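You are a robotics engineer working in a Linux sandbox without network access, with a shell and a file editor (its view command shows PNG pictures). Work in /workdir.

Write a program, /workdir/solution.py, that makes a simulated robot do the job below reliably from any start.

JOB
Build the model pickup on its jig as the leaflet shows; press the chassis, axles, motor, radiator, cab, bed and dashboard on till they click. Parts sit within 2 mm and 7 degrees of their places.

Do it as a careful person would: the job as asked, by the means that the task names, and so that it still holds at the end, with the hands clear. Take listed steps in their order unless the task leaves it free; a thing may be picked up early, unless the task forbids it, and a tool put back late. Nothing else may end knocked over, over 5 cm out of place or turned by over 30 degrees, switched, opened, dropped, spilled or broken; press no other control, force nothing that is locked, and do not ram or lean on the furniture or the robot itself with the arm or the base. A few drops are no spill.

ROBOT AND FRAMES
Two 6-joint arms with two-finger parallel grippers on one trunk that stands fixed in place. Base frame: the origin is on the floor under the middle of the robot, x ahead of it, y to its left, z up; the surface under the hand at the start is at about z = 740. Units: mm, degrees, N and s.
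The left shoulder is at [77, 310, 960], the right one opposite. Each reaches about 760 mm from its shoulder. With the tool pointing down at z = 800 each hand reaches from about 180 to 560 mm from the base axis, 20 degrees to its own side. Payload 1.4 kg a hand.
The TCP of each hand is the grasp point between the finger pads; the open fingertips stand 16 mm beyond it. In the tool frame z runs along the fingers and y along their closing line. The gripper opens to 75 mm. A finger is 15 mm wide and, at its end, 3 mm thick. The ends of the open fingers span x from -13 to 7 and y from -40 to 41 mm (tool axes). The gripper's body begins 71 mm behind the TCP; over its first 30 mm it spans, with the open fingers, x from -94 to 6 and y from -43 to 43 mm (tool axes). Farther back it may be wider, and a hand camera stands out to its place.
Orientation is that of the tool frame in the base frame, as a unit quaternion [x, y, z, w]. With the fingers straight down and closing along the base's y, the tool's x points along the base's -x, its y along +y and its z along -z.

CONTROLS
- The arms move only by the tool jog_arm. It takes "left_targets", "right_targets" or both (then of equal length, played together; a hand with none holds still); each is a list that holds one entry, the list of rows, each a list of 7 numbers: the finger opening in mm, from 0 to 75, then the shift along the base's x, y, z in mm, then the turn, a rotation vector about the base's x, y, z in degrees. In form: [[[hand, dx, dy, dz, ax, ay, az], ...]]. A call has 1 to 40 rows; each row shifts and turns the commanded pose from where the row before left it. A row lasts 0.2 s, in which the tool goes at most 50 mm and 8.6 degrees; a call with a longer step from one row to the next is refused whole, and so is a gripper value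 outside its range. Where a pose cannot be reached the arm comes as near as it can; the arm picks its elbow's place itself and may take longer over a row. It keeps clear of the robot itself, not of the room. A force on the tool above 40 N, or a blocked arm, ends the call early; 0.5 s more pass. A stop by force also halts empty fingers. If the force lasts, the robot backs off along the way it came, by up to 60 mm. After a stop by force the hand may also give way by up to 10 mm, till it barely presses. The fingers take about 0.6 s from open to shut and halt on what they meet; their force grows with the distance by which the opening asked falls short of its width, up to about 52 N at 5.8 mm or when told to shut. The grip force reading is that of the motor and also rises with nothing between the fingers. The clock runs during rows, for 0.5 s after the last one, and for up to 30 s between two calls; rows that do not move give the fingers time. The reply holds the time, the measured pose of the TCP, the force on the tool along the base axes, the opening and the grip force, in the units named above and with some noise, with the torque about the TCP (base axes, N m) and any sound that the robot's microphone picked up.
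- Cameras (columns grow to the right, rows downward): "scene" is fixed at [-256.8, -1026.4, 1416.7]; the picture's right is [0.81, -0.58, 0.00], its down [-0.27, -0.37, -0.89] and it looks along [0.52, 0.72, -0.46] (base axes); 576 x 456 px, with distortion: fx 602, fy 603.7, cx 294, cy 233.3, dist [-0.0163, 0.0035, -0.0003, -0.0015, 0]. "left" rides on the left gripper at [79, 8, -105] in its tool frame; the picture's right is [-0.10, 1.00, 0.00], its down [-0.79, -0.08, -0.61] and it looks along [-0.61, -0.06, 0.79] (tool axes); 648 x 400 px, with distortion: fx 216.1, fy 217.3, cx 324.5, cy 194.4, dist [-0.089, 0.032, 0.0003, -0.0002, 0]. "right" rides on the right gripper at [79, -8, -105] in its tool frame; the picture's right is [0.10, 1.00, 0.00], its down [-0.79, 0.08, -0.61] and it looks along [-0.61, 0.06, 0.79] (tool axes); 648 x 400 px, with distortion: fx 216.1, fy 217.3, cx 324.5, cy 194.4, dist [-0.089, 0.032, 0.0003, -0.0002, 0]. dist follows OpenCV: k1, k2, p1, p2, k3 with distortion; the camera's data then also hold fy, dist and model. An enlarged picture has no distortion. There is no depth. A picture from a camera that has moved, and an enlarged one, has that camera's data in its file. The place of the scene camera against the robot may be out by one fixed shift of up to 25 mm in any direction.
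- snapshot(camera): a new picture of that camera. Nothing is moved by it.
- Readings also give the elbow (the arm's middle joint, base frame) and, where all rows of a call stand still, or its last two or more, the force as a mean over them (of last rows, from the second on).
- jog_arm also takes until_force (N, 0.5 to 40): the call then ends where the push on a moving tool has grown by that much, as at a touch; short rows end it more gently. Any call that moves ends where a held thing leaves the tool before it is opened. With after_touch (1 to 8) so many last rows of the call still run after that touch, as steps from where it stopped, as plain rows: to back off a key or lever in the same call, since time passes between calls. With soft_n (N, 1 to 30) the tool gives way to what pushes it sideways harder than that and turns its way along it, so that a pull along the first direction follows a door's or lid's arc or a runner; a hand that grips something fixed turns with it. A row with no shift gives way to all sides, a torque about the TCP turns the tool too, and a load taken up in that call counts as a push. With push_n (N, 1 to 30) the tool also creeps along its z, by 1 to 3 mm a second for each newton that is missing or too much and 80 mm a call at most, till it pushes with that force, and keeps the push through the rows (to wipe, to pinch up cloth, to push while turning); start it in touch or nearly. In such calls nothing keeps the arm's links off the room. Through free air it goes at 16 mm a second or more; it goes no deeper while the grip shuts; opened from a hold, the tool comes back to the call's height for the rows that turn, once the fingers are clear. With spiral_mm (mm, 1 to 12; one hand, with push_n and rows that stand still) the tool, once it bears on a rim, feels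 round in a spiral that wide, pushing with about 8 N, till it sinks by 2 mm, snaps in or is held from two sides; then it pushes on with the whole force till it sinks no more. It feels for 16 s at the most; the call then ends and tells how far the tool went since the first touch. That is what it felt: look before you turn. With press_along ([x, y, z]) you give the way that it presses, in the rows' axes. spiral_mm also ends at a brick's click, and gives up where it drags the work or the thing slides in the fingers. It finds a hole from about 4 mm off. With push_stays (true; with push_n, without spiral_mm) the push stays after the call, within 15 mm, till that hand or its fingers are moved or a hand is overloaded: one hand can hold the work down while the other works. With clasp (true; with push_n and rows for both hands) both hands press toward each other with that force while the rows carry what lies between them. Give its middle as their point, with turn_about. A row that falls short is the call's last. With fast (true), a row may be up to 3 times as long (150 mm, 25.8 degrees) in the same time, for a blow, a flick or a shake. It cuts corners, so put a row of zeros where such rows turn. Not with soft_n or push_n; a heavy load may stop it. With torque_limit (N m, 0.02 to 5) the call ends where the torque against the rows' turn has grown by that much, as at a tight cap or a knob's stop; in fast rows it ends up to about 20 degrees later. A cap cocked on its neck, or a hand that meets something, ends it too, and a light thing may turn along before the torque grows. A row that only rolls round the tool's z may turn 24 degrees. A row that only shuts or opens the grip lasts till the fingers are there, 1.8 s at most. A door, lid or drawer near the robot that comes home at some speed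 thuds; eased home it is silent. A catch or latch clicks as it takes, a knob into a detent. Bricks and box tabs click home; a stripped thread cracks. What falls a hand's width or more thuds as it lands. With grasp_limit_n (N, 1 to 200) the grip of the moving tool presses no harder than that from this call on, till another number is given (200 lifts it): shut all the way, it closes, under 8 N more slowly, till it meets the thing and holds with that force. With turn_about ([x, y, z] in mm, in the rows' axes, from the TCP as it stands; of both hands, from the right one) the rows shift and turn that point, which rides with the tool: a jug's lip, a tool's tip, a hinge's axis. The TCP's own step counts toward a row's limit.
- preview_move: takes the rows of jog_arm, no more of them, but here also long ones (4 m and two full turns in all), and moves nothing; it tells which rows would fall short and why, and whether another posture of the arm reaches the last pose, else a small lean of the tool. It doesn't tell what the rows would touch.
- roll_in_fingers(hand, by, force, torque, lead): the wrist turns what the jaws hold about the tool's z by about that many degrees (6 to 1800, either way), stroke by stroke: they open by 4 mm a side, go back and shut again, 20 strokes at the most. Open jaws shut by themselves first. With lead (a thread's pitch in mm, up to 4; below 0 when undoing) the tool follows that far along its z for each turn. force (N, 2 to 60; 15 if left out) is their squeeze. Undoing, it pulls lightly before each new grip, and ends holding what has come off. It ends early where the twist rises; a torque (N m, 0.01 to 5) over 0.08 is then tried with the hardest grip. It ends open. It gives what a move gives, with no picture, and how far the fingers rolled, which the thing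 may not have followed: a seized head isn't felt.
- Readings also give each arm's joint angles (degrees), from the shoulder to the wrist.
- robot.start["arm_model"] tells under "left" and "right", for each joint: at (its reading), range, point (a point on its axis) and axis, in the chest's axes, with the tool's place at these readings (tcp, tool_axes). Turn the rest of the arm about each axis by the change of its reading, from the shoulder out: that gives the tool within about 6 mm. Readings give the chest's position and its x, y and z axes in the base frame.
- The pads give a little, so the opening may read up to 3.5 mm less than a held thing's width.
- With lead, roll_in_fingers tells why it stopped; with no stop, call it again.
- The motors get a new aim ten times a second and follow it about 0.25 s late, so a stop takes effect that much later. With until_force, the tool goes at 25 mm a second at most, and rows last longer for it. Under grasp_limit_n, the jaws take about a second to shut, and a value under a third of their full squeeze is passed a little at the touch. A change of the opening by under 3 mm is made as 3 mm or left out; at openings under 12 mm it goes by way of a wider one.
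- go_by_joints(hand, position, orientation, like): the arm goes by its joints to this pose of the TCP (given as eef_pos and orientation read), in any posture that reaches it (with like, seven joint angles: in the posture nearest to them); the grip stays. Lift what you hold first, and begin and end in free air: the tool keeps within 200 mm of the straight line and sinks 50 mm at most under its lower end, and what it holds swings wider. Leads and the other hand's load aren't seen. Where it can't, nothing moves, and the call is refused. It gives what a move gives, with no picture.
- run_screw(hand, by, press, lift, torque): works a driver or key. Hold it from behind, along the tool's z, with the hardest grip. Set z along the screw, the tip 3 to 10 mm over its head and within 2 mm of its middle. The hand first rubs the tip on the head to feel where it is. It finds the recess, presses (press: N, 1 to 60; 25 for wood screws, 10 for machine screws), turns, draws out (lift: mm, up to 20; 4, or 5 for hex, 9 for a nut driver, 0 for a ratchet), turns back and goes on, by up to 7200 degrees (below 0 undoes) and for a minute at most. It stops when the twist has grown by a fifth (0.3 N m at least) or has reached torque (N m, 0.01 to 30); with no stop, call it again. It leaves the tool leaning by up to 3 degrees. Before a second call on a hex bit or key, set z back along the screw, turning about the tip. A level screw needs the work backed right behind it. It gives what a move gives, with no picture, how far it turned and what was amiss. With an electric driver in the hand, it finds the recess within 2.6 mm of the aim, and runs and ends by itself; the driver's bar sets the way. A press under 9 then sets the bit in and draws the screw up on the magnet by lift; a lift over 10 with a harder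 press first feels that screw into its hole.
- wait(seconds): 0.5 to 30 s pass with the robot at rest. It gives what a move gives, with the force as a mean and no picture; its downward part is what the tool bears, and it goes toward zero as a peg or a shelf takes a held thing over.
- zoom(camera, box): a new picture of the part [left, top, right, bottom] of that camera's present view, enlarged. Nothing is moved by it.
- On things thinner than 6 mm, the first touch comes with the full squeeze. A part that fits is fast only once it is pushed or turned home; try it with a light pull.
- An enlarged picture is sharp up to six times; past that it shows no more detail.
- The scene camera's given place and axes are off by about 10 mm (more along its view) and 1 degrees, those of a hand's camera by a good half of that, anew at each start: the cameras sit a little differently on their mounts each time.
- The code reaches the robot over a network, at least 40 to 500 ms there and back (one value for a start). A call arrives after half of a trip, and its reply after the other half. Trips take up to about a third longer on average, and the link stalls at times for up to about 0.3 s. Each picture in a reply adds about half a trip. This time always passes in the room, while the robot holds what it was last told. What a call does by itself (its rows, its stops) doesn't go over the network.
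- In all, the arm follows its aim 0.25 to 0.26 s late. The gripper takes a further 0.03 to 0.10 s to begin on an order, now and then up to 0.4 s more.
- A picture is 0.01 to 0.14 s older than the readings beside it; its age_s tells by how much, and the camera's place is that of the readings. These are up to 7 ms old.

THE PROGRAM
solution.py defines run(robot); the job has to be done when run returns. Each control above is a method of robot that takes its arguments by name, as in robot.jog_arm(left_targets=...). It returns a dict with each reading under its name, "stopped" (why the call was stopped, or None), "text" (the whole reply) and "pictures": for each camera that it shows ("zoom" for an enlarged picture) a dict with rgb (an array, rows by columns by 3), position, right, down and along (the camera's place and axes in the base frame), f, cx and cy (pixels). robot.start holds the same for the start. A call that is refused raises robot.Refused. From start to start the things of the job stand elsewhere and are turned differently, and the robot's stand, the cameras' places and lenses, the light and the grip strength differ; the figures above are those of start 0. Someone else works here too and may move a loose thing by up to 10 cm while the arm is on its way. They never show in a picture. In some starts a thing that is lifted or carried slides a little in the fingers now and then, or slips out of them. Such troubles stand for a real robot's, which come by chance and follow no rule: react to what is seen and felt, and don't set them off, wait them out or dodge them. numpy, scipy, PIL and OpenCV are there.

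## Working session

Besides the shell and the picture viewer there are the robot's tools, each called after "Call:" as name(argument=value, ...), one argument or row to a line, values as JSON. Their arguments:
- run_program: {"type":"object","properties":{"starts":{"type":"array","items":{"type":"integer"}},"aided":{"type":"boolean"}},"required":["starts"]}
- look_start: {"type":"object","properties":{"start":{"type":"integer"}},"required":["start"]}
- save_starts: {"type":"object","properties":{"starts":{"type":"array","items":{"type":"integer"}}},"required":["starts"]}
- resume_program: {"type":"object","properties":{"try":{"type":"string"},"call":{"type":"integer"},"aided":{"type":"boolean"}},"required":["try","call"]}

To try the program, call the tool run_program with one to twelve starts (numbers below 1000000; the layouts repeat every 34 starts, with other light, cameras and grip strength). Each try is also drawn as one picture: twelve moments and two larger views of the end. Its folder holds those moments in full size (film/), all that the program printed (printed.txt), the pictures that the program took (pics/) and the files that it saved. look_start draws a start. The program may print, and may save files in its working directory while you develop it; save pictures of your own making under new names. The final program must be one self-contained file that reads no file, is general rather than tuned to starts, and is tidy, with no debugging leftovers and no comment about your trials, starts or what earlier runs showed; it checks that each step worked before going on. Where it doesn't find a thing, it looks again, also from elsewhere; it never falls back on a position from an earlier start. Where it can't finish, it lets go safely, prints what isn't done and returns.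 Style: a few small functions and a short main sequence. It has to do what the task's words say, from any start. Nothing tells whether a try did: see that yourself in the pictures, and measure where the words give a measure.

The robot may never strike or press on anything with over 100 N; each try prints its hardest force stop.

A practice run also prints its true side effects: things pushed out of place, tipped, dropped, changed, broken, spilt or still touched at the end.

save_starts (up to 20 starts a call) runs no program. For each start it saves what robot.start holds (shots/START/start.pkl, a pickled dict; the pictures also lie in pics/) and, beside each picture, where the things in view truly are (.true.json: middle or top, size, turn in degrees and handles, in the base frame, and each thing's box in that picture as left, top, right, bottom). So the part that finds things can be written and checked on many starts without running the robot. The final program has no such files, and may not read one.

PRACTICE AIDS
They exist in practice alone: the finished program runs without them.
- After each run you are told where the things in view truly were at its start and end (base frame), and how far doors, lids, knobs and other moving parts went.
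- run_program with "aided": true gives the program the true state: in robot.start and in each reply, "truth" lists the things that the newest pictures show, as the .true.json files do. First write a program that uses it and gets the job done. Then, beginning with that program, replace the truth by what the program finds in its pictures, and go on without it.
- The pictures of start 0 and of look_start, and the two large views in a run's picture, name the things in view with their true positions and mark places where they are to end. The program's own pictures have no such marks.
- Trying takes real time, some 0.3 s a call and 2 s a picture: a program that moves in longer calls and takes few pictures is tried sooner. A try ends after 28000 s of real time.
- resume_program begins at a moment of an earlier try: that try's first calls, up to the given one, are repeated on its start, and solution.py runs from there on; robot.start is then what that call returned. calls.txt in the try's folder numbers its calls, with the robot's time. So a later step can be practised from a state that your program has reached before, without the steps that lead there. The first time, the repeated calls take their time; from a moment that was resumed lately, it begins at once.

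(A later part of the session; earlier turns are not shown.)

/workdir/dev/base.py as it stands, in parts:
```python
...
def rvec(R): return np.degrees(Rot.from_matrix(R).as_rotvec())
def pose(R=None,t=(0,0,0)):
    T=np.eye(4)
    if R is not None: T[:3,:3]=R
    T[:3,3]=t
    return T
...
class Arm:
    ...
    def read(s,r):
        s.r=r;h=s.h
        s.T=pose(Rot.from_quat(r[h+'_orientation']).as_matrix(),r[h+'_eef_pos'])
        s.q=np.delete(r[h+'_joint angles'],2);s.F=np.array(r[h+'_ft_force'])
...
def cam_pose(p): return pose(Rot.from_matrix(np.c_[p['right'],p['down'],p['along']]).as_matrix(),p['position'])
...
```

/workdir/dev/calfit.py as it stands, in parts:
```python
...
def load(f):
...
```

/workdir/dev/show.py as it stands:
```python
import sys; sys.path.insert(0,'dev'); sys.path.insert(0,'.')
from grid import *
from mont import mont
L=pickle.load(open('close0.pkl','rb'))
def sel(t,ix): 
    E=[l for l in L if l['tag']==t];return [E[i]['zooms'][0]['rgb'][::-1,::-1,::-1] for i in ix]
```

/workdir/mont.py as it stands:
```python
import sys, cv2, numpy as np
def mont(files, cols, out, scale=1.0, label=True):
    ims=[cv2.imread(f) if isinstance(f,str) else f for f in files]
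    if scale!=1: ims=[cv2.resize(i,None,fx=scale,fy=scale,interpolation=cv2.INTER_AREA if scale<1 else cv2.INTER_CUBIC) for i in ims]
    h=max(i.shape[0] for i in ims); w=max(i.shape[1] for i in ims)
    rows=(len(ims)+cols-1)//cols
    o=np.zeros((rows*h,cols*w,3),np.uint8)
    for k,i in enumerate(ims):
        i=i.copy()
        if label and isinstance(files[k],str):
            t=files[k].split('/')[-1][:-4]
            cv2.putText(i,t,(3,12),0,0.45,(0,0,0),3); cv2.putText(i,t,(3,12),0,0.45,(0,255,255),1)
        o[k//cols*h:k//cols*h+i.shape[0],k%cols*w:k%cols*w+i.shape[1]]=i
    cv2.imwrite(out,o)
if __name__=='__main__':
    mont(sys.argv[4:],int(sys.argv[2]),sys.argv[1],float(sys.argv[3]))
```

View /workdir/m.png

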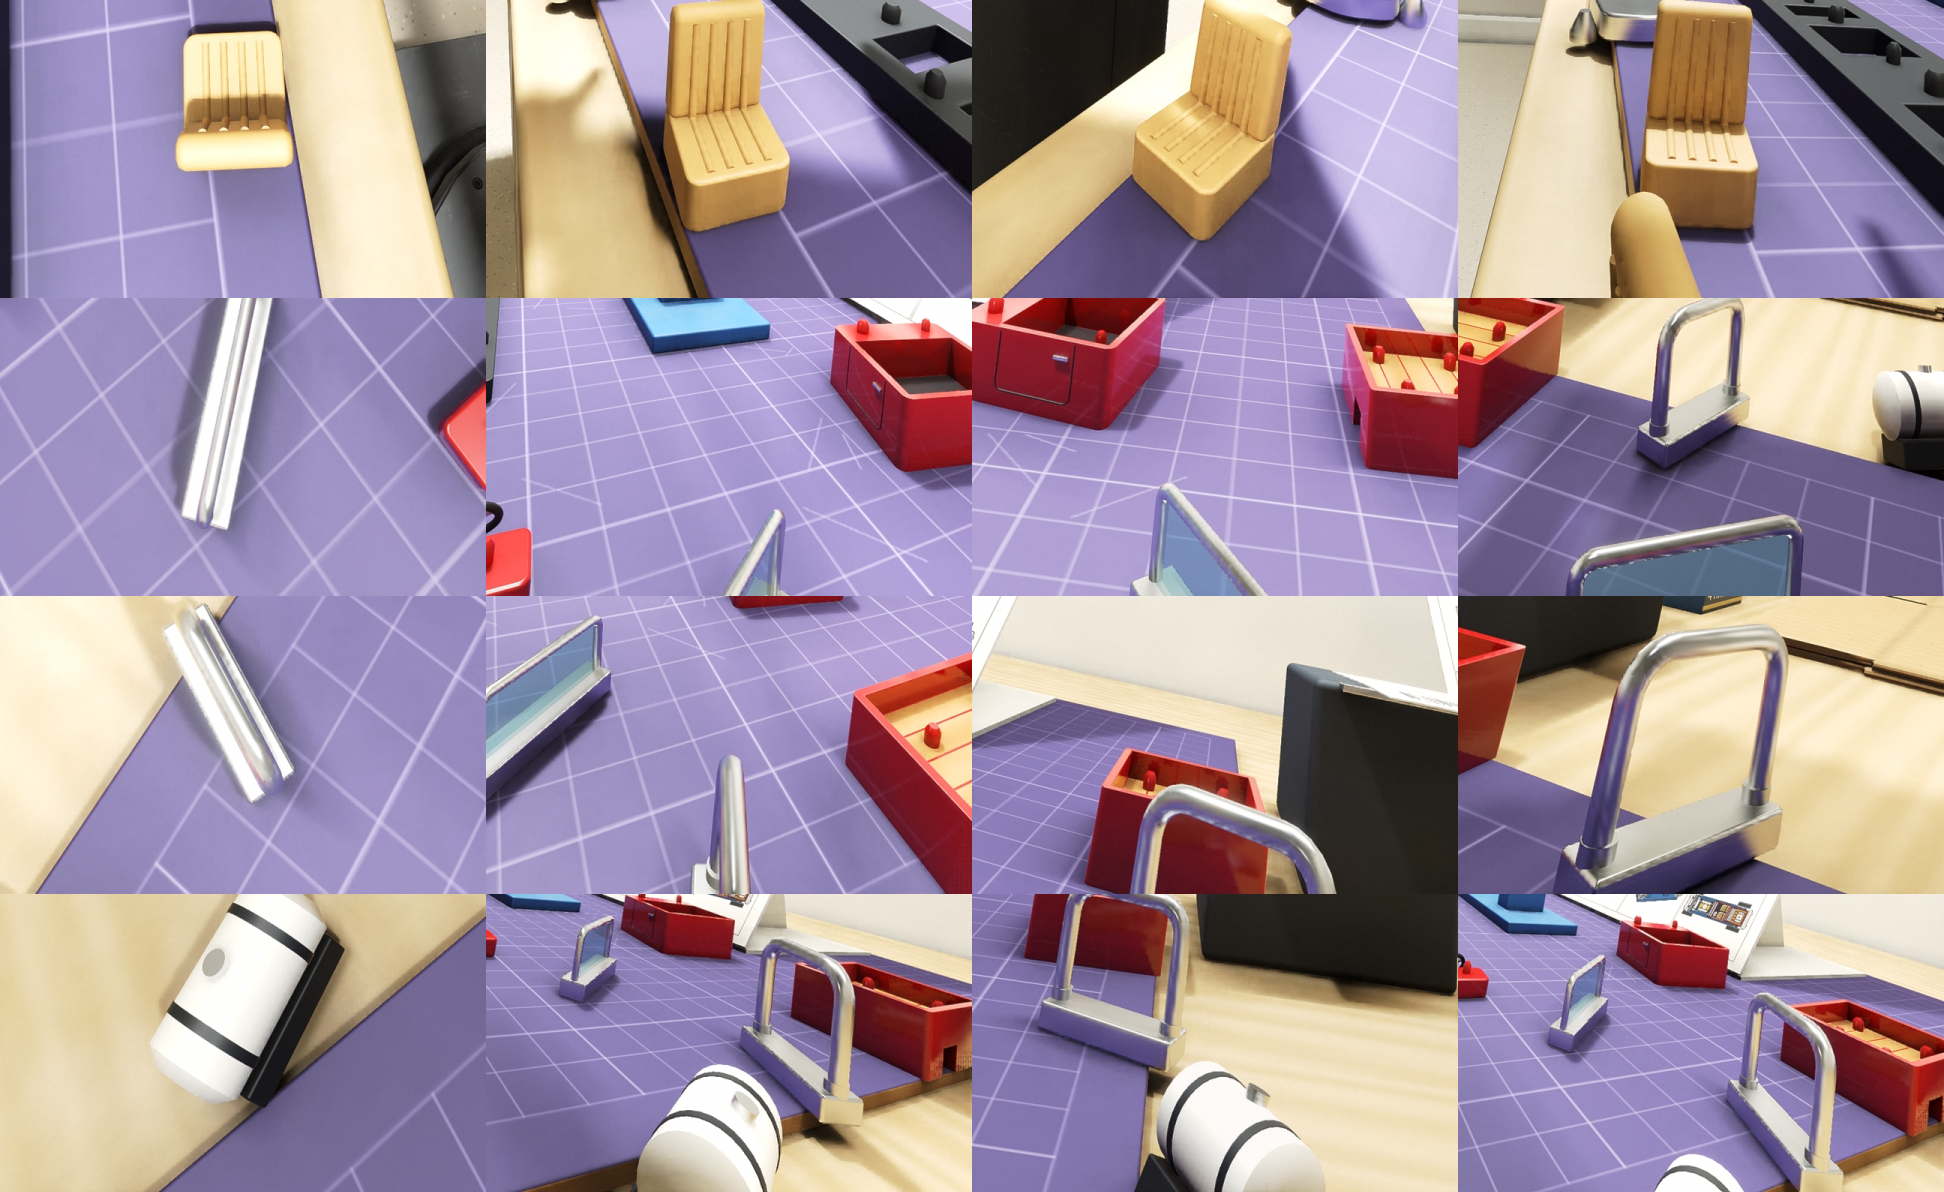

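View /workdir/m2.png

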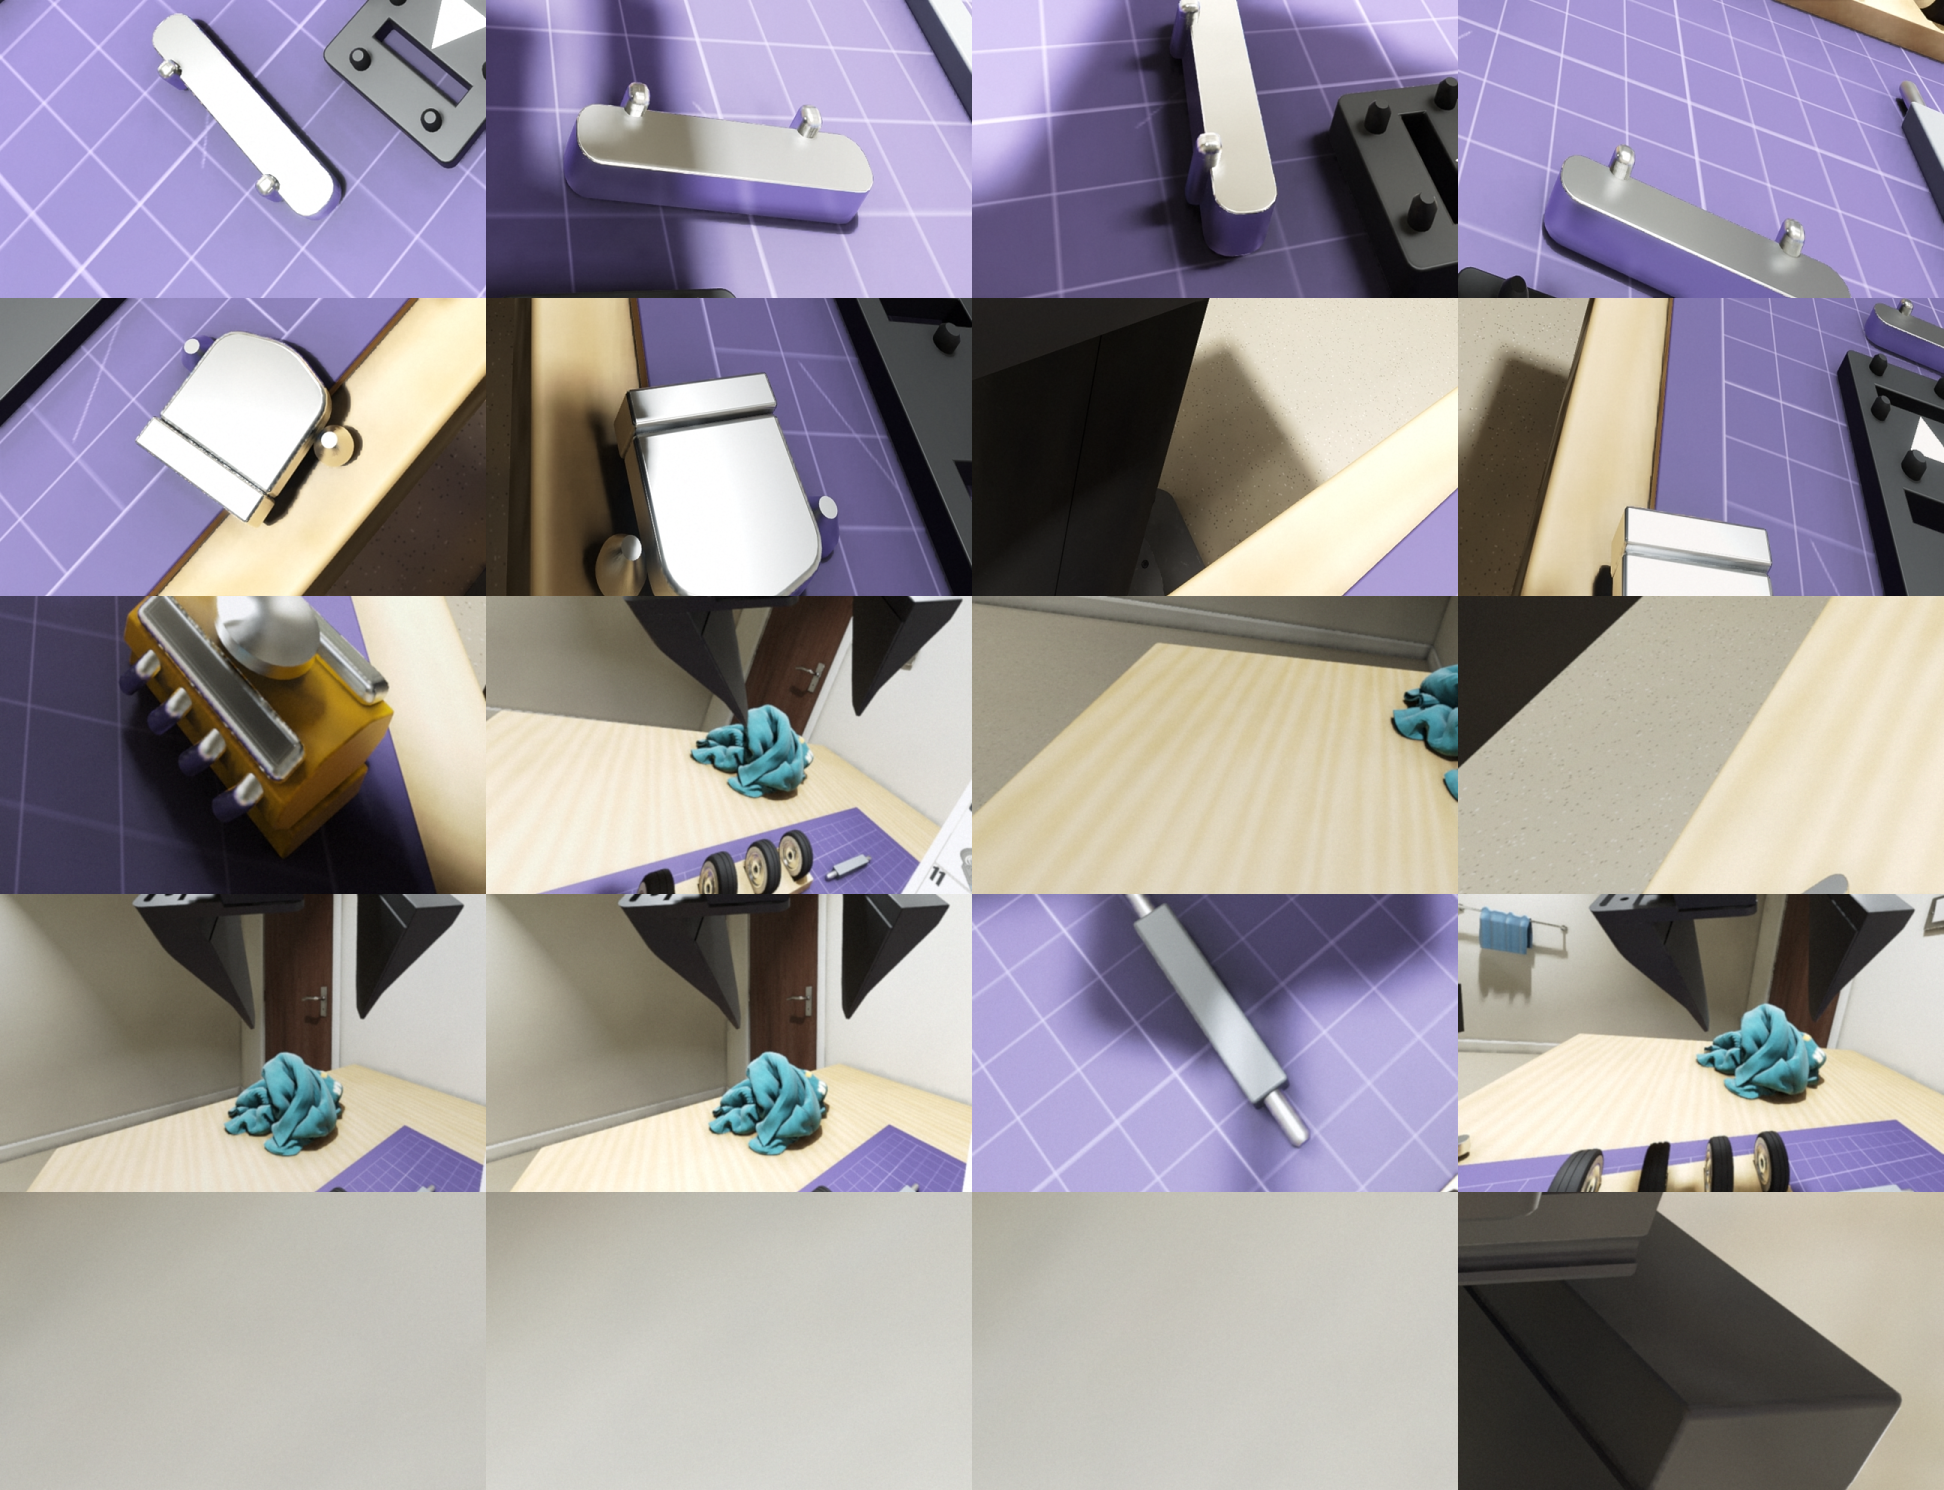

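```bash
cd /workdir; python3 - <<'EOF'
exec(open('dev/show.py').read())
np.set_printoptions(precision=1,suppress=True,linewidth=200)
pe=np.zeros(6)
for i,l in enumerate(L):
    e=np.r_[l['T'][:3,3]-l['cmd'][:3,3],rvec(l['T'][:3,:3]@l['cmd'][:3,:3].T)]
    if np.linalg.norm(e-pe)>5: print(i,l['tag'],l['h'],e,'q',l['q'],'want',ik(l['h'],l['cmd']),'prev',L[i-1]['q'])
    pe=e
EOF
sed -n 1,5p runs/006*/calls.txt; grep -v "s \(zoom\|snapshot\|wait\|jog_arm\)$" runs/006*/calls.txt | head
```

```text
14 bed right [-2.8 -1.1 -4.2 -0.   0.4  0.2] q [ -7.7  67.4  35.5  66.8 113.9  64.7] want [ -7.6  68.1  33.3  68.1 113.9  65.2] prev [ -18.1   52.5   64.9   74.1   58.2 -111.2]
15 bed right [-0.4 -0.2  3.   0.  -0.1 -0.4] q [-20.3  24.9 128.6 -21.8  74.9 -13.1] want [-20.3  25.6 128.5 -22.2  74.6 -13.4] prev [ -7.7  67.4  35.5  66.8 113.9  64.7]
54 seat2 right [ 1.   1.5 52.6  0.2 -0.2 -0.2] q [ 23.8 -31.6 143.   44.3 100.2  21.8] want [ 23.5 -27.5 153.5  29.9 100.1  21.3] prev [-22.2  -8.7 147.3  43.1  85.   67.7]
78 roll right [-32.5  22.   41.7 -12.8  10.3   6.8] q [-22.6  40.4  74.   72.4 115.5 107.1] want [-29.4  48.6  68.5  65.6  99.6 105.8] prev [-16.1  35.6  85.3  71.2 130.3 108.8]
79 roll right [-32.8  22.2  42.8  -3.9 -16.1   5.3] q [-30.9   4.8 163.8 -59.4  57.2 -15.4] want [-27.4  13.4 146.3 -34.6  67.  -15.3] prev [-22.6  40.4  74.   72.4 115.5 107.1]
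80 roll right [-35.5  20.5  27.7   6.5  -7.5  -0.1] q [ -41.5   30.5  109.    62.5   24.4 -117.5] want [ -37.2   36.4   99.6   55.3   32.7 -103.4] prev [-30.9   4.8 163.8 -59.4  57.2 -15.4]
81 roll right [-34.7  20.8  28.9 -10.2   0.2  -0.5] q [  2.   15.6 132.2   6.6 155.3  59.3] want [ -5.3  22.4 125.    3.6 142.7  55.2] prev [ -41.5   30.5  109.    62.5   24.4 -117.5]
82 tank right [-35.5  19.4  28.7  -6.2   8.1   2.8] q [-51.3  10.6 120.1  50.2  94.3  81.1] want [-53.8  21.5 115.3  44.1  84.1  81.1] prev [  2.   15.6 132.2   6.6 155.3  59.3]
83 tank right [-34.8  20.1  27.9  -3.1  -9.7   0.1] q [-39.9   0.  163.1 -36.7  57.9 -25. ] want [-36.6  12.9 147.1 -23.8  62.9 -25.5] prev [-51.3  10.6 120.1  50.2  94.3  81.1]
84 tank right [-34.2  19.1  25.2   5.   -6.6  -2.2] q [ -47.9   22.5  123.5   54.2   34.7 -117.9] want [ -42.1   30.   114.    50.1   41.5 -108.4] prev [-39.9   0.  163.1 -36.7  57.9 -25. ]
85 tank right [-34.7  20.7  25.4  -8.2  -2.   -2.1] q [-17.3   3.2 157.  -28.2 128.   26.3] want [-23.4  14.1 145.4 -23.2 117.2  25.6] prev [ -47.9   22.5  123.5   54.2   34.7 -117.9]
86 tank right [-34.4  19.9  26.1   6.6  -5.7  -1. ] q [ -33.8   28.8   98.6   60.5   56.8 -111. ] want [ -29.9   39.4   86.1   61.6   64.9 -106.5] prev [-17.3   3.2 157.  -28.2 128.   26.3]
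87 tank right [-34.1  19.2  23.7  -5.2   5.9  -2.1] q [-16.3  29.4 113.6  62.3 143.5 117.5] want [-20.2  31.3 111.5  48.6 139.  105. ] prev [ -33.8   28.8   98.6   60.5   56.8 -111. ]
89 tank right [-32.9  17.2  49.   -2.6  -8.2  -2.7] q [-52.9 -23.  168.6 -21.7  46.4 -27.4] want [-47.1   1.5 158.9 -27.8  51.6 -29.7] prev [-26.9  38.3  85.7  71.3 120.9 112.7]
90 tank right [-32.1  15.8  48.2   4.8  -6.7  -2.3] q [ -48.    19.7  120.9   59.5   34.7 -117.8] want [ -42.1   30.   114.    50.1   41.5 -108.4] prev [-52.9 -23.  168.6 -21.7  46.4 -27.4]
91 tank right [-32.3  19.   48.5  -7.9  -0.2  -3. ] q [ -0.9  -4.  147.6  11.4 153.1  60.6] want [ -9.1   8.1 146.8  -8.  140.7  49.9] prev [ -48.    19.7  120.9   59.5   34.7 -117.8]
92 chR right [-31.2  17.4  49.3  -7.    5.4   0.8] q [ 10.5  -4.8 132.2  56.5  90.5 114.9] want [  0.8   3.6 138.8  35.9  84.2 105.9] prev [ -0.9  -4.  147.6  11.4 153.1  60.6]
93 chR right [-32.2  19.   48.8  -2.7  -8.2  -2.3] q [ 46.1  -7.2 148.9   1.  126.5  34.7] want [ 32.7   5.4 147.8 -10.3 111.2  25.5] prev [ 10.5  -4.8 132.2  56.5  90.5 114.9]
94 chR right [-32.2  20.   49.2   5.5  -7.   -2.3] q [ 28.8 -14.9 157.1  -9.6  70.2 -21.4] want [ 21.3   4.6 148.1  -7.8  65.3 -30.8] prev [ 46.1  -7.2 148.9   1.  126.5  34.7]
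95 chR right [-32.4  20.6  49.1  -8.2  -1.6  -2.2] q [ 46.2  21.5 113.   68.5 135.7 117.2] want [ 35.8  20.8 122.6  41.9 131.7  97.8] prev [ 28.8 -14.9 157.1  -9.6  70.2 -21.4]
96 chR right [-33.3  17.9  48.    8.3   1.1  -2. ] q [  17.6    9.2  128.1   51.7   40.7 -105.8] want [  16.5   21.2  122.4   48.3   49.4 -107.9] prev [ 46.2  21.5 113.   68.5 135.7 117.2]
97 chR right [-40.6  18.   45.4  -7.7   3.2   2.4] q [ 35.9  33.4  89.2  73.5 118.9 111.4] want [ 28.3  35.6  95.   55.8 115.3 104.7] prev [  17.6    9.2  128.1   51.7   40.7 -105.8]
98 chR right [-39.1  16.7  46.2   8.2   0.9   2.4] q [  29.9   22.1  103.8   59.7   57.7 -110.4] want [  28.1   33.1   97.3   57.7   65.2 -108.7] prev [ 35.9  33.4  89.2  73.5 118.9 111.4]
99 chR right [-38.9  18.3  57.   -5.4  -7.    0.4] q [ 52.6 -12.3 154.   -2.5 134.2  32.5] want [ 36.7   2.9 155.9 -22.5 117.3  25.6] prev [  29.9   22.1  103.8   59.7   57.7 -110.4]
100 chR right [-37.   17.6  56.7   4.9  -7.3  -0.7] q [  4.6 -23.8 161.9   1.7  33.8 -50.9] want [  1.5   2.7 151.7   1.1  35.6 -60.8] prev [ 52.6 -12.3 154.   -2.5 134.2  32.5]
101 chR right [-39.1  16.6  56.7  -8.2  -0.9   0.2] q [ 58.1  36.4  92.2  74.9 143.1 112.2] want [ 49.7  35.6 103.8  46.2 139.8  97.3] prev [  4.6 -23.8 161.9   1.7  33.8 -50.9]
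102 chM right [-38.8  17.5  56.9  -6.8   2.7   4.8] q [ 26.1   4.3 121.4  57.2  89.6 111.5] want [ 16.7  12.6 128.2  37.5  84.3 106.8] prev [ 58.1  36.4  92.2  74.9 143.1 112.2]
103 chM right [-38.9  18.   58.   -4.9  -7.1   0.7] q [ 57.7   5.5 131.6  14.  131.8  43.9] want [ 45.5  15.  134.4  -1.6 118.5  37.1] prev [ 26.1   4.3 121.4  57.2  89.6 111.5]
104 chM right [-39.   17.8  58.4   3.4  -8.2   0.6] q [ 46.   -5.7 147.3 -10.5  82.8 -13.4] want [ 36.3  11.8 140.5 -11.8  74.4 -18.1] prev [ 57.7   5.5 131.6  14.  131.8  43.9]
105 chM right [-48.5  22.9  48.1  -4.6   7.1   8.9] q [ 54.6  29.   98.8  73.5 127.7 109.7] want [ 46.4  32.4 104.7  57.1 129.9 111.6] prev [ 46.   -5.7 147.3 -10.5  82.8 -13.4]
106 chM right [-49.1  23.   46.    5.   -7.4   9.2] q [ 38.5   9.  126.   36.9  47.9 -91.1] want [ 30.1  23.9 117.8  38.2  48.  -89.8] prev [ 54.6  29.   98.8  73.5 127.7 109.7]
108 chM right [-47.8  23.7  48.6  -9.5  -0.9   8.1] q [ 62.    4.9 135.1   9.9 133.1  37.4] want [ 49.8  13.  141.5 -12.1 125.8  37.2] prev [  43.9   28.9   92.1   58.6   63.  -103.3]
109 chM right [-47.1  23.8  49.2  -1.9 -11.    6. ] q [ 33.9 -16.8 159.9 -15.   56.3 -36.6] want [ 21.1   5.4 153.8 -22.5  46.7 -36. ] prev [ 62.    4.9 135.1   9.9 133.1  37.4]
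110 chM right [-57.8   9.6  40.3  -4.5  15.7  12.7] q [ 60.8  44.   76.7  74.1 129.9  92.5] want [ 56.5  50.1  77.8  65.5 138.6 107.6] prev [ 33.9 -16.8 159.9 -15.   56.3 -36.6]
111 chF right [-56.6   9.7  39.8   7.8  -0.9  19. ] q [ 31.7  14.3 117.6  44.6  77.1  87.7] want [ 28.9  24.6 111.2  42.7  84.2 103.9] prev [ 60.8  44.   76.7  74.1 129.9  92.5]
112 chF right [-57.   10.1  40.6 -12.1   7.5  14.5] q [ 61.5  22.2 108.4  31.8 120.2  38.1] want [ 54.3  26.  117.    9.3 122.9  46. ] prev [ 31.7  14.3 117.6  44.6  77.1  87.7]
113 chF right [-56.9  10.2  41.6 -12.3  -7.2  14.2] q [ 59.2  12.3 124.2   8.5  90.5 -19.6] want [ 47.2  21.  127.8 -10.1  81.5  -9.6] prev [ 61.5  22.2 108.4  31.8 120.2  38.1]
114 chF right [-56.3  10.2  41.   -3.1  14.1  14.7] q [ 59.1  34.3  89.   66.9 122.9  88.3] want [ 54.8  40.3  90.7  57.6 131.3 103.1] prev [ 59.2  12.3 124.2   8.5  90.5 -19.6]
115 chF right [-56.3   9.4  41.   -0.5 -14.8  14.5] q [ 52.4  15.1 117.8  31.5  59.1 -82. ] want [ 40.8  30.1 108.2  32.1  48.9 -75.5] prev [ 59.1  34.3  89.   66.9 122.9  88.3]
117 chF right [-56.5  10.   40.3 -14.2   7.6  13. ] q [ 65.9  19.8 113.6  26.6 128.3  39.9] want [ 58.3  24.1 123.5   0.3 130.7  46.1] prev [ 54.2  37.1  80.   58.5  71.8 -99. ]
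118 chF right [-56.9  10.   41.  -11.2 -13.7  10.3] q [ 51.9  -4.9 148.2 -12.2  73.3 -34.1] want [ 36.7  13.1 146.9 -31.5  58.3 -22.7] prev [ 65.9  19.8 113.6  26.6 128.3  39.9]
119 chF right [-55.7   9.2  40.2  -2.7  14.3  14.8] q [ 61.7  60.1  43.8  87.4 122.   91. ] want [ 58.3  65.8  43.9  82.  130.6 107.7] prev [ 51.9  -4.9 148.2 -12.2  73.3 -34.1]
120 bump right [-55.7  10.5  41.1   7.9  -0.8  19.2] q [ 38.3  26.3 100.4  48.4  77.5  94.3] want [ 35.4  35.9  93.2  48.8  84.4 110.5] prev [ 61.7  60.1  43.8  87.4 122.   91. ]
121 bump right [-55.9  10.3  41.  -11.9   7.6  14.4] q [ 62.4  37.1  84.9  40.8 120.3  39. ] want [ 56.5  39.1  94.8  19.7 123.9  48.3] prev [ 38.3  26.3 100.4  48.4  77.5  94.3]
122 bump right [-56.7  10.7  41.2 -12.6  -7.2  14.3] q [ 60.8  26.5 104.4  14.3  91.4 -18.3] want [ 50.8  32.7 108.8  -3.1  83.8  -6.9] prev [ 62.4  37.1  84.9  40.8 120.3  39. ]
123 bump right [-56.3   9.1  42.   -3.3  14.3  15. ] q [ 60.5  52.2  57.7  81.  122.7  89.5] want [ 56.8  57.7  58.9  73.8 130.9 105.6] prev [ 60.8  26.5 104.4  14.3  91.4 -18.3]
124 bump right [-56.4   9.4  41.5  -0.6 -14.8  14.5] q [ 55.2  28.9  98.   36.1  59.9 -78.9] want [ 45.2  41.9  88.2  36.6  49.8 -70. ] prev [ 60.5  52.2  57.7  81.  122.7  89.5]
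125 bump right [-55.7   9.1  42.4   6.8 -13.   14.6] q [  53.    37.1   83.8   63.    55.9 -117.2] want [  44.7   55.8   62.8   74.8   49.8 -110.2] prev [ 55.2  28.9  98.   36.1  59.9 -78.9]
126 bump right [-56.3  10.5  42.  -15.8   7.7  10.6] q [ 72.9  30.6  96.8  33.9 137.7  45.9] want [ 66.2  32.7 110.1   4.4 140.9  50.3] prev [  53.    37.1   83.8   63.    55.9 -117.2]
127 bump right [-55.1   9.8  41.9 -11.4 -13.5  10.2] q [ 55.2  10.2 131.8 -11.1  75.8 -31.7] want [ 43.   23.6 131.5 -28.7  63.3 -18.3] prev [ 72.9  30.6  96.8  33.9 137.7  45.9]
128 bump right [-57.5   8.2  36.6  -3.7  17.5  14.3] q [ 63.5  56.9  51.5  87.3 127.6  93.4] want [ 60.2  63.6  50.1  83.7 137.7 113. ] prev [ 55.2  10.2 131.8 -11.1  75.8 -31.7]
129 rad right [-57.    9.   38.    9.7  -0.8  20.2] q [ 27.6  -4.7 139.9  41.9  75.1  82.5] want [ 25.5   7.3 135.   36.6  84.1 100.6] prev [ 63.5  56.9  51.5  87.3 127.6  93.4]
130 rad right [-56.7  11.6  62.2 -14.3  -6.5  16. ] q [ 67.2  -6.7 138.1  16.1  94.3 -14.5] want [ 50.8   4.6 150.3 -16.6  83.8  -6.9] prev [ 27.6  -4.7 139.9  41.9  75.1  82.5]
131 rad right [-57.6  12.7  62.    4.6  11.5  19.3] q [ 55.1   8.1 115.5  63.6 104.6  95.3] want [ 50.6  19.2 117.9  52.7 114.2 112.7] prev [ 67.2  -6.7 138.1  16.1  94.3 -14.5]
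132 rad right [-55.8  12.5  69.1  -1.7 -16.3  15.8] q [ 59.6  -6.6 134.4  33.9  62.8 -76.2] want [ 41.9  13.3 133.7  22.5  49.1 -74.2] prev [ 55.1   8.1 115.5  63.6 104.6  95.3]
133 rad right [-55.1  11.7  68.7  -0.8 -12.3  18.9] q [ 59.6  17.  103.8  54.2  74.  -95.2] want [ 47.2  31.4 100.1  47.4  64.  -87.5] prev [ 59.6  -6.6 134.4  33.9  62.8 -76.2]
134 rad right [-55.7  10.9  68.9 -13.2 -12.2  14.1] q [ 64.2 -17.2 147.4   9.7  83.6 -28.9] want [ 44.3   2.5 157.5 -25.7  67.  -20.9] prev [ 59.6  17.  103.8  54.2  74.  -95.2]
135 rad right [-62.    7.3  65.6  -0.5  19.7  19.7] q [ 65.8  33.2  84.6  73.2 116.1  89.1] want [ 63.   43.7  86.1  65.7 129.5 113.6] prev [ 64.2 -17.2 147.4   9.7  83.6 -28.9]
136 axle left [25.6 79.7 91.8 -1.7  0.1 24.1] q [ 32.3  20.6  94.9  63.1  94.7 -93.5] want [  44.5   29.3  104.8   44.3   95.8 -105.6] prev [ 65.8  33.2  84.6  73.2 116.1  89.1]
137 axle left [ 25.4  77.7  93.2 -17.3  -0.8  16.6] q [ 16.9  14.  113.9   9.9 100.   36.3] want [ 32.   29.3 114.4  -1.1 110.8  24.9] prev [ 32.3  20.6  94.9  63.1  94.7 -93.5]
138 axle left [ 25.6  78.5  93.5  -8.  -15.2  16.9] q [ 23.8  27.7  90.2  54.7 132.5 104.5] want [ 34.3  45.6  81.9  56.4 131.9  95.8] prev [ 16.9  14.  113.9   9.9 100.   36.3]
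139 axle left [26.1 78.4 93.9 -9.1 13.8 17. ] q [  9.8  21.7 101.2  26.8  57.9 -17.9] want [ 24.6  28.5 115.5  -0.3  67.2 -27.8] prev [ 23.8  27.7  90.2  54.7 132.5 104.5]
140 axle left [36.4 84.3 77.9 11.5 13.7 35.6] q [ 10.1  40.8  71.   71.9  53.6 -69.4] want [  21.1   44.9   83.3   59.8   48.6 -102. ] prev [  9.8  21.7 101.2  26.8  57.9 -17.9]
141 axle left [23.1 98.2 85.8  0.   4.9 43.1] q [ 19.9  53.1  43.1  81.5  69.8 -70.8] want [  32.5   64.1   41.8   78.1   72.4 -103.1] prev [ 10.1  40.8  71.   71.9  53.6 -69.4]
142 axle left [ 24.3  96.4  92.8 -29.9  -3.1  30.8] q [ 22.5  -1.1 137.   -8.5 118.9  55.6] want [ 39.6  20.7 136.3 -28.  122.7  23.7] prev [ 19.9  53.1  43.1  81.5  69.8 -70.8]
143 axle left [ 19.7  85.1  84.4 -16.1 -18.6  22.6] q [ 25.9  27.1  93.6  55.8 135.  117.7] want [ 38.2  48.9  78.4  62.5 139.3 102.7] prev [ 22.5  -1.1 137.   -8.5 118.9  55.6]
144 axle left [20.8 86.  84.3 -2.7 26.6 19.1] q [ -1.6  22.5 101.6  37.3  39.  -34.7] want [ 12.5  24.3 125.9  -6.6  41.2 -45.6] prev [ 25.9  27.1  93.6  55.8 135.  117.7]
145 motor left [137.8  20.7  63.8 -33.5  24.4  89.2] q [ 15.4   3.4 119.1  43.6  61.8 -53.5] want [  62.4   -9.6  148.1   40.3   95.9 -102.6] prev [ -1.6  22.5 101.6  37.3  39.  -34.7]
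146 motor left [102.7  29.1 134.  -20.  -28.3  57.7] q [ 27.7  -3.5 124.6  24.3 127.8  82.3] want [ 32.4   6.  138.8  12.8 103.6  29.7] prev [ 15.4   3.4 119.1  43.6  61.8 -53.5]
147 motor left [110.6  -5.3 201.4 -11.6 -25.2   8.7] q [ 31.3   0.6 103.3  57.5 136.4 102.9] want [ 40.2  15.2 131.5  42.4 131.2 103.6] prev [ 27.7  -3.5 124.6  24.3 127.8  82.3]
148 motor left [114.4  62.4 194.6 -28.6   4.5 121. ] q [ 29.7  -0.5 103.7  56.3 128.8  94.4] want [ 30.   -1.4 156.  -12.6  70.5 -23.2] prev [ 31.3   0.6 103.3  57.5 136.4 102.9]
149 motor left [ 40.5  45.9 179.5   4.4 -19.5  -0.7] q [ 29.5   7.9  92.7  70.9 128.5 105. ] want [ 33.   27.3 105.7  55.6 114.6 109.9] prev [ 29.7  -0.5 103.7  56.3 128.8  94.4]
150 motor left [ 146.2   56.6  191.    11.9  -22.1 -172.5] q [ 28.1   5.8  94.   69.8 123.4  95.7] want [ 24.7  11.1 136.7  37.   48.2 -97.2] prev [ 29.5   7.9  92.7  70.9 128.5 105. ]
151 motor left [ 145.6   56.4  190.5   22.3   -7.9 -172.9] q [ 29.6  12.9  87.9  56.8 126.7  77.1] want [  29.9   25.1  113.2   51.6   57.3 -108. ] prev [ 28.1   5.8  94.   69.8 123.4  95.7]
152 motor left [136.8  -3.4 180.5  -7.3  -4.5  27.9] q [ 31.9  19.6  81.9  70.  138.2  89.9] want [ 47.1   6.3 145.6  13.2 138.3  70.4] prev [ 29.6  12.9  87.9  56.8 126.7  77.1]
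153 motor left [117.1  64.1 187.6  -6.6  -5.4  12.9] q [ 31.9  20.2  81.4  70.  138.2  90. ] want [ 53.   29.1 114.9  45.4 139.3 102.3] prev [ 31.9  19.6  81.9  70.  138.2  89.9]
154 motor left [172.3  23.8 163.5  -5.9  14.9 130.9] q [ 31.1  19.4  82.4  69.9 136.7  87.5] want [ 10.7  -7.7 163.8 -10.8  40.1 -47.8] prev [ 31.9  20.2  81.4  70.  138.2  90. ]
155 wheel left [138.2  21.7 224.7 -75.  -80.5 133. ] q [ 35.   13.3  95.1  37.2 159.3  46.8] want [ 37.6  15.8 127.1  36.3  96.  -97.4] prev [ 31.1  19.4  82.4  69.9 136.7  87.5]
156 wheel left [ 50.6  -6.5 218.7  15.8 -28.5  51.4] q [ 33.7  25.9  75.8  69.2 163.2  79.1] want [ 18.3  13.7 136.4 -10.6 102.1  13.8] prev [ 35.   13.3  95.1  37.2 159.3  46.8]
157 wheel left [ 67.5 -47.  216.5  27.2 -15.9  -7.1] q [ 33.5  26.   76.2  68.6 163.2  78.5] want [ 21.4  23.2 117.5  31.7 131.4  78.5] prev [ 33.7  25.9  75.8  69.2 163.2  79.1]
158 wheel left [ 62.2  10.1 204.    0.1 -20.5  89.9] q [ 32.3   9.9  95.9  39.7 142.5  43.6] want [ 11.7  14.6 132.8   1.7  60.  -39.8] prev [ 33.5  26.   76.2  68.6 163.2  78.5]
159 wheel left [ -4.  -28.1 208.8  30.5 -16.9 -43.7] q [ 32.2   9.7  96.5  39.3 142.4  43.5] want [ 17.2  39.3  88.7  53.  116.   92.4] prev [ 32.3   9.9  95.9  39.7 142.5  43.6]
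160 wheel left [109.   10.7 210.1 -19.6 -28.8 146.4] q [ 31.9   9.3  96.6  38.9 141.6  42.5] want [  14.1   26.3  112.1   52.1   57.5 -109. ] prev [ 32.2   9.7  96.5  39.3 142.4  43.5]
161 wheel left [109.3  10.9 246.9 -54.4 -50.2 131.4] q [ 34.3  11.3  99.8   5.7 142.9   9.5] want [  24.4   34.5   95.9   56.2   73.2 -111.6] prev [ 31.9   9.3  96.6  38.9 141.6  42.5]
162 wheel left [115.7 -31.7 222.2  19.9 -21.   49.9] q [ 34.8  38.8  60.4  63.6 174.7  64.3] want [ 22.2   9.8 153.8 -39.7 108.7  12.2] prev [ 34.3  11.3  99.8   5.7 142.9   9.5]
163 wheel left [125.3 -58.5 222.3  27.1  -7.9  -9. ] q [ 34.6  38.2  61.5  61.1 174.7  62.3] want [ 30.9  26.9 116.6  37.9 148.   91.6] prev [ 34.8  38.8  60.4  63.6 174.7  64.3]
164 wheel left [123.1 -56.2 228.5 -25.3 -13.7  -8.8] q [  1.9  18.7  99.1  -4.8  11.5 -31.1] want [  0.8  16.2 134.8   5.5  35.3 -62. ] prev [ 34.6  38.2  61.5  61.1 174.7  62.3]
165 wheel4 left [ 61.1 -40.9 224.7 -76.5  20.8  28.4] q [  3.6  36.7  59.3  63.5  18.8 -81.7] want [  25.7   37.2   93.8   47.    95.7 -109.4] prev [  1.9  18.7  99.1  -4.8  11.5 -31.1]
166 wheel4 left [ 39.9 -38.4 205.7   8.7 -65.    6.7] q [ 26.8  17.5 127.2 -75.8 123.6 -15.7] want [ 14.3  21.  111.9   6.1  99.5  10.7] prev [  3.6  36.7  59.3  63.5  18.8 -81.7]
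167 wheel4 left [ 28.1 -40.3 252.5  45.8 -59.7 -44.9] q [ 26.9  17.6 126.7 -74.8 124.3 -15.6] want [ 18.   45.5  77.2  49.3 123.2  75.7] prev [ 26.8  17.5 127.2 -75.8 123.6 -15.7]
168 wheel4 left [  9.  -32.8 302.4 -63.1 -17.8  -9.5] q [ -0.5  34.3  96.  -88.   23.4  53.8] want [  8.1  39.1  93.6  18.2  58.2 -43.5] prev [ 26.9  17.6 126.7 -74.8 124.3 -15.6]
169 wheel4 left [ 40.4 -38.3 348.5 -67.9  13.5  22.9] q [ -1.1  40.4  72.1 -87.4  13.6  73. ] want [  8.6  51.1  65.5  67.8  56.2 -97.8] prev [ -0.5  34.3  96.  -88.   23.4  53.8]
170 wheel4 left [ 38.1 -36.7 423.2 -36.4 -59.   22.9] q [ 29.2   1.5 114.5 -55.3 110.5   4.4] want [ 17.8  24.6 127.7 -21.7  80.7  -7.9] prev [ -1.1  40.4  72.1 -87.4  13.6  73. ]
171 wheel4 left [ 21.1 -90.4 454.   36.5 -29.4 -24. ] q [ 38.8  39.   48.7 -52.4 172.8 -46.3] want [ 22.2  58.4  61.3  68.8 139.5 101.1] prev [ 29.2   1.5 114.5 -55.3 110.5   4.4]
172 wheel4 left [ 19.3 -58.3 380.9 -19.2 -36.2 118. ] q [ 38.8  27.5  64.7 -11.5 173.8  -1.5] want [  0.5  39.9  95.9  21.   35.2 -62.3] prev [ 38.8  39.   48.7 -52.4 172.8 -46.3]
1 1.1 s jog_arm
2 3.2 s jog_arm
3 7.2 s jog_arm
4 8.7 s jog_arm
5 10.0 s wait
```

```bash
cd /workdir; ls -l --time-style=full-iso runs/005_start*/{solution.py,log.pkl,printed.txt} | cut -c40-; ls -ld --time-style=full-iso runs/005*; du -sh runs; df -h /workdir | tail -1
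```

```text
-12-27 01:14:41.081627169 +0000 runs/005_start0/log.pkl
-12-27 01:10:20.685964603 +0000 runs/005_start0/printed.txt
-12-27 01:10:20.387896679 +0000 runs/005_start0/solution.py
-12-27 01:14:39.125627087 +0000 runs/005_start12/log.pkl
-12-27 01:10:20.555893669 +0000 runs/005_start12/printed.txt
-12-27 01:10:20.284105225 +0000 runs/005_start12/solution.py
drwxr-xr-x 4 agent agent 4096 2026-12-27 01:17:16.421633721 +0000 runs/005_start0
drwxr-xr-x 4 agent agent 4096 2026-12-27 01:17:21.477633934 +0000 runs/005_start12
793M	runs
/dev/vda        252G  2.5G   79G   4% /
```

```bash
cd /workdir; python3 - <<'EOF'
import sys; sys.path.insert(0,'dev')
from grid import *
np.set_printoptions(precision=3,suppress=True,linewidth=200)
for f in ('runs/005_start0/log.pkl','runs/005_start12/log.pkl'):
  L=pickle.load(open(f,'rb'))
  for h in('left','right'):
    M=np.array([inv(l['T'])@cam_pose(l['pic']) for l in L if l['h']==h])
    r=Rot.from_matrix(M[:,:3,:3]);print(h,M[:,:3,3].mean(0),M[:,:3,3].std(0),np.degrees(r.mean().as_rotvec()),np.degrees((r*r.mean().inv()).as_rotvec()).std(0))
    e=np.array([ik(h,l['T'])-l['q'] for l in L if l['h']==h]);print(e.mean(0),e.std(0))
    e=np.array([(ik(h,l['T'])-ik(h,l['cmd'])) for l in L if l['h']==h][:20]);print('track',np.median(abs(e),0))
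EOF
rm -f runs/006_start0/log.pkl; rm -rf runs/00[56]*/pics
```

```text
left [  79.196    8.151 -104.979] [1.131 0.594 0.314] [-28.474 -31.352  91.709] [0.066 0.059 0.046]
[-0.011  0.036 -0.009 -0.029  0.001 -0.017] [0.045 0.059 0.108 0.089 0.066 0.063]
track [0.11  0.397 0.255 0.221 0.325 0.192]
right [  79.08    -7.877 -104.548] [0.411 0.316 0.194] [-30.588 -27.712  81.049] [0.062 0.05  0.045]
[ 0.009  0.032  0.011 -0.039  0.013 -0.005] [0.053 0.053 0.07  0.069 0.065 0.059]
track [0.155 0.314 0.241 0.155 0.232 0.122]
left [  78.825    8.078 -104.792] [1.013 1.173 0.389] [-28.434 -31.369  91.712] [0.047 0.072 0.043]
[-0.007  0.029 -0.012 -0.026 -0.001 -0.016] [0.044 0.058 0.092 0.082 0.061 0.061]
track [0.102 0.285 0.169 0.112 0.15  0.291]
right [  79.227   -7.996 -104.533] [0.469 0.349 0.194] [-30.55  -27.719  81.06 ] [0.057 0.069 0.043]
[-0.007  0.043 -0.013 -0.016 -0.006 -0.002] [0.052 0.06  0.068 0.068 0.05  0.061]
track [0.128 0.217 0.171 0.165 0.253 0.194]
```

```bash
cd /workdir; python3 - <<'EOF'
import sys; sys.path.insert(0,'dev')
from calfit import *
np.set_printoptions(precision=2,suppress=True,linewidth=200)
for f in ('runs/005_start0/log.pkl','runs/005_start12/log.pkl'):
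  D=pickle.load(open(f+'.cal','rb'))
  for h in('left','right'):
    E=[d for d in D if d['h']==h]
    if len(E)<50: continue
    M=pose(rv([-28.45,-31.36,91.71] if h=='left' else [-30.57,-27.72,81.05]),[79,8 if h=='left' else -8,-104.7])
    e=np.array([d['Tc'][:3,3]-(d['T']@M)[:3,3] for d in E]);print(h,'base',e.mean(0),e.std(0))
    if h=='left' and 'start0' in f:
        for d,x in list(zip(E,e))[5:20]: print(d['tag'],x,d['q'],d['T'][:3,3]-fk(h,d['q'])[:3,3])
    keys=['off','cam','base','flex','dirn'];w=np.array([1,1,1,5,5,5.])
    for Y in(np.array([d['y'] for d in E]),np.array([d['y'] for d in E])+np.c_[e,0*e]):
        X=np.array([np.concatenate([d['X'][k] for k in keys],1) for d in E])
        A=(X*w[:,None]).reshape(-1,X.shape[2]);p=np.linalg.solve(A.T@A+.05*np.eye(A.shape[1]),A.T@(Y*w).ravel());print((Y-X@p).std(0),p[6:12])
EOF
```

```text
left base [0.29 1.25 0.21] [0.27 0.28 0.16]
cal [0.3  0.9  0.22] [ 49.8  22.9 108.9  37.6  73.4 109.7] [ 0.27  0.46 -0.35]
cal [0.2  1.64 0.26] [ 32.3  39.4  75.2  70.6  81.3 -86.7] [-0.12 -0.03 -0.34]
cal [0.45 1.05 0.1 ] [ 17.2  21.9 111.   46.4  67.2  77.7] [ 0.22  0.21 -0.45]
cal [0.41 1.34 0.42] [ 49.6  38.5  77.8  69.8 112.   78.8] [ 0.2   0.32 -0.4 ]
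cal [0.63 1.   0.31] [ 48.7  32.7  95.1  32.2  96.1 104.3] [-0.35  0.04 -0.23]
fine [0.46 0.85 0.36] [ 48.2  32.8  94.5  32.3  95.9 104.1] [ 0.31 -0.4   0.42]
fine [0.35 0.98 0.3 ] [ 48.5  32.7  95.1  32.1  95.9 104.3] [ 0.32  0.15 -0.48]
fine [0.42 1.07 0.33] [ 48.3  32.   96.2  31.7  95.9 104.2] [ 0.14  0.77 -0.47]
fine [0.51 0.66 0.57] [ 48.5  32.1  95.4  31.9  95.9 104.4] [-0.05  0.41 -0.13]
fine [0.57 1.08 0.45] [ 48.5  32.   95.   32.8  95.9 104.4] [-0.03  0.4  -0.62]
fine [0.35 0.77 0.3 ] [ 48.5  32.1  95.1  32.2  95.9 104.4] [0.6  0.1  0.16]
cal [ 0.22  1.36 -0.06] [32.3 32.3 91.1 36.6 91.2 32.5] [0.51 0.4  0.02]
cal [-0.13  0.88  0.03] [ 48.3  31.5  81.6  66.9 101.6  85.9] [0.86 0.1  0.11]
cal [ 0.52  1.77 -0.24] [ 35.4   3.6 130.2  18.1  75.5 -47.1] [ 0.07 -0.22 -0.17]
cal [0.03 1.3  0.53] [  6.4  32.3  93.2  66.3  69.2 -31.7] [ 0.22 -0.37 -0.22]
[0.58 0.54 0.26 0.06 0.08 0.07] [ 1.3  -3.4   3.36 -0.08  1.03  0.13]
[0.6  0.53 0.26 0.06 0.08 0.07] [ 1.21 -3.45  3.12 -0.08  0.98  0.19]
right base [ 0.27 -0.25 -0.16] [0.25 0.31 0.18]
[0.39 0.34 0.23 0.04 0.06 0.06] [ 0.44 -7.19 -5.81 -0.85  0.04 -0.49]
[0.4  0.36 0.22 0.04 0.06 0.06] [ 0.53 -7.31 -5.97 -0.85  0.09 -0.56]
left base [1.39 0.64 0.24] [0.27 0.28 0.18]
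[0.39 0.42 0.21 0.05 0.07 0.07] [-0.06  3.05  7.72 -0.03 -0.26  0.31]
[0.41 0.4  0.2  0.05 0.07 0.07] [-0.12  2.93  7.57 -0.03 -0.33  0.4 ]
```

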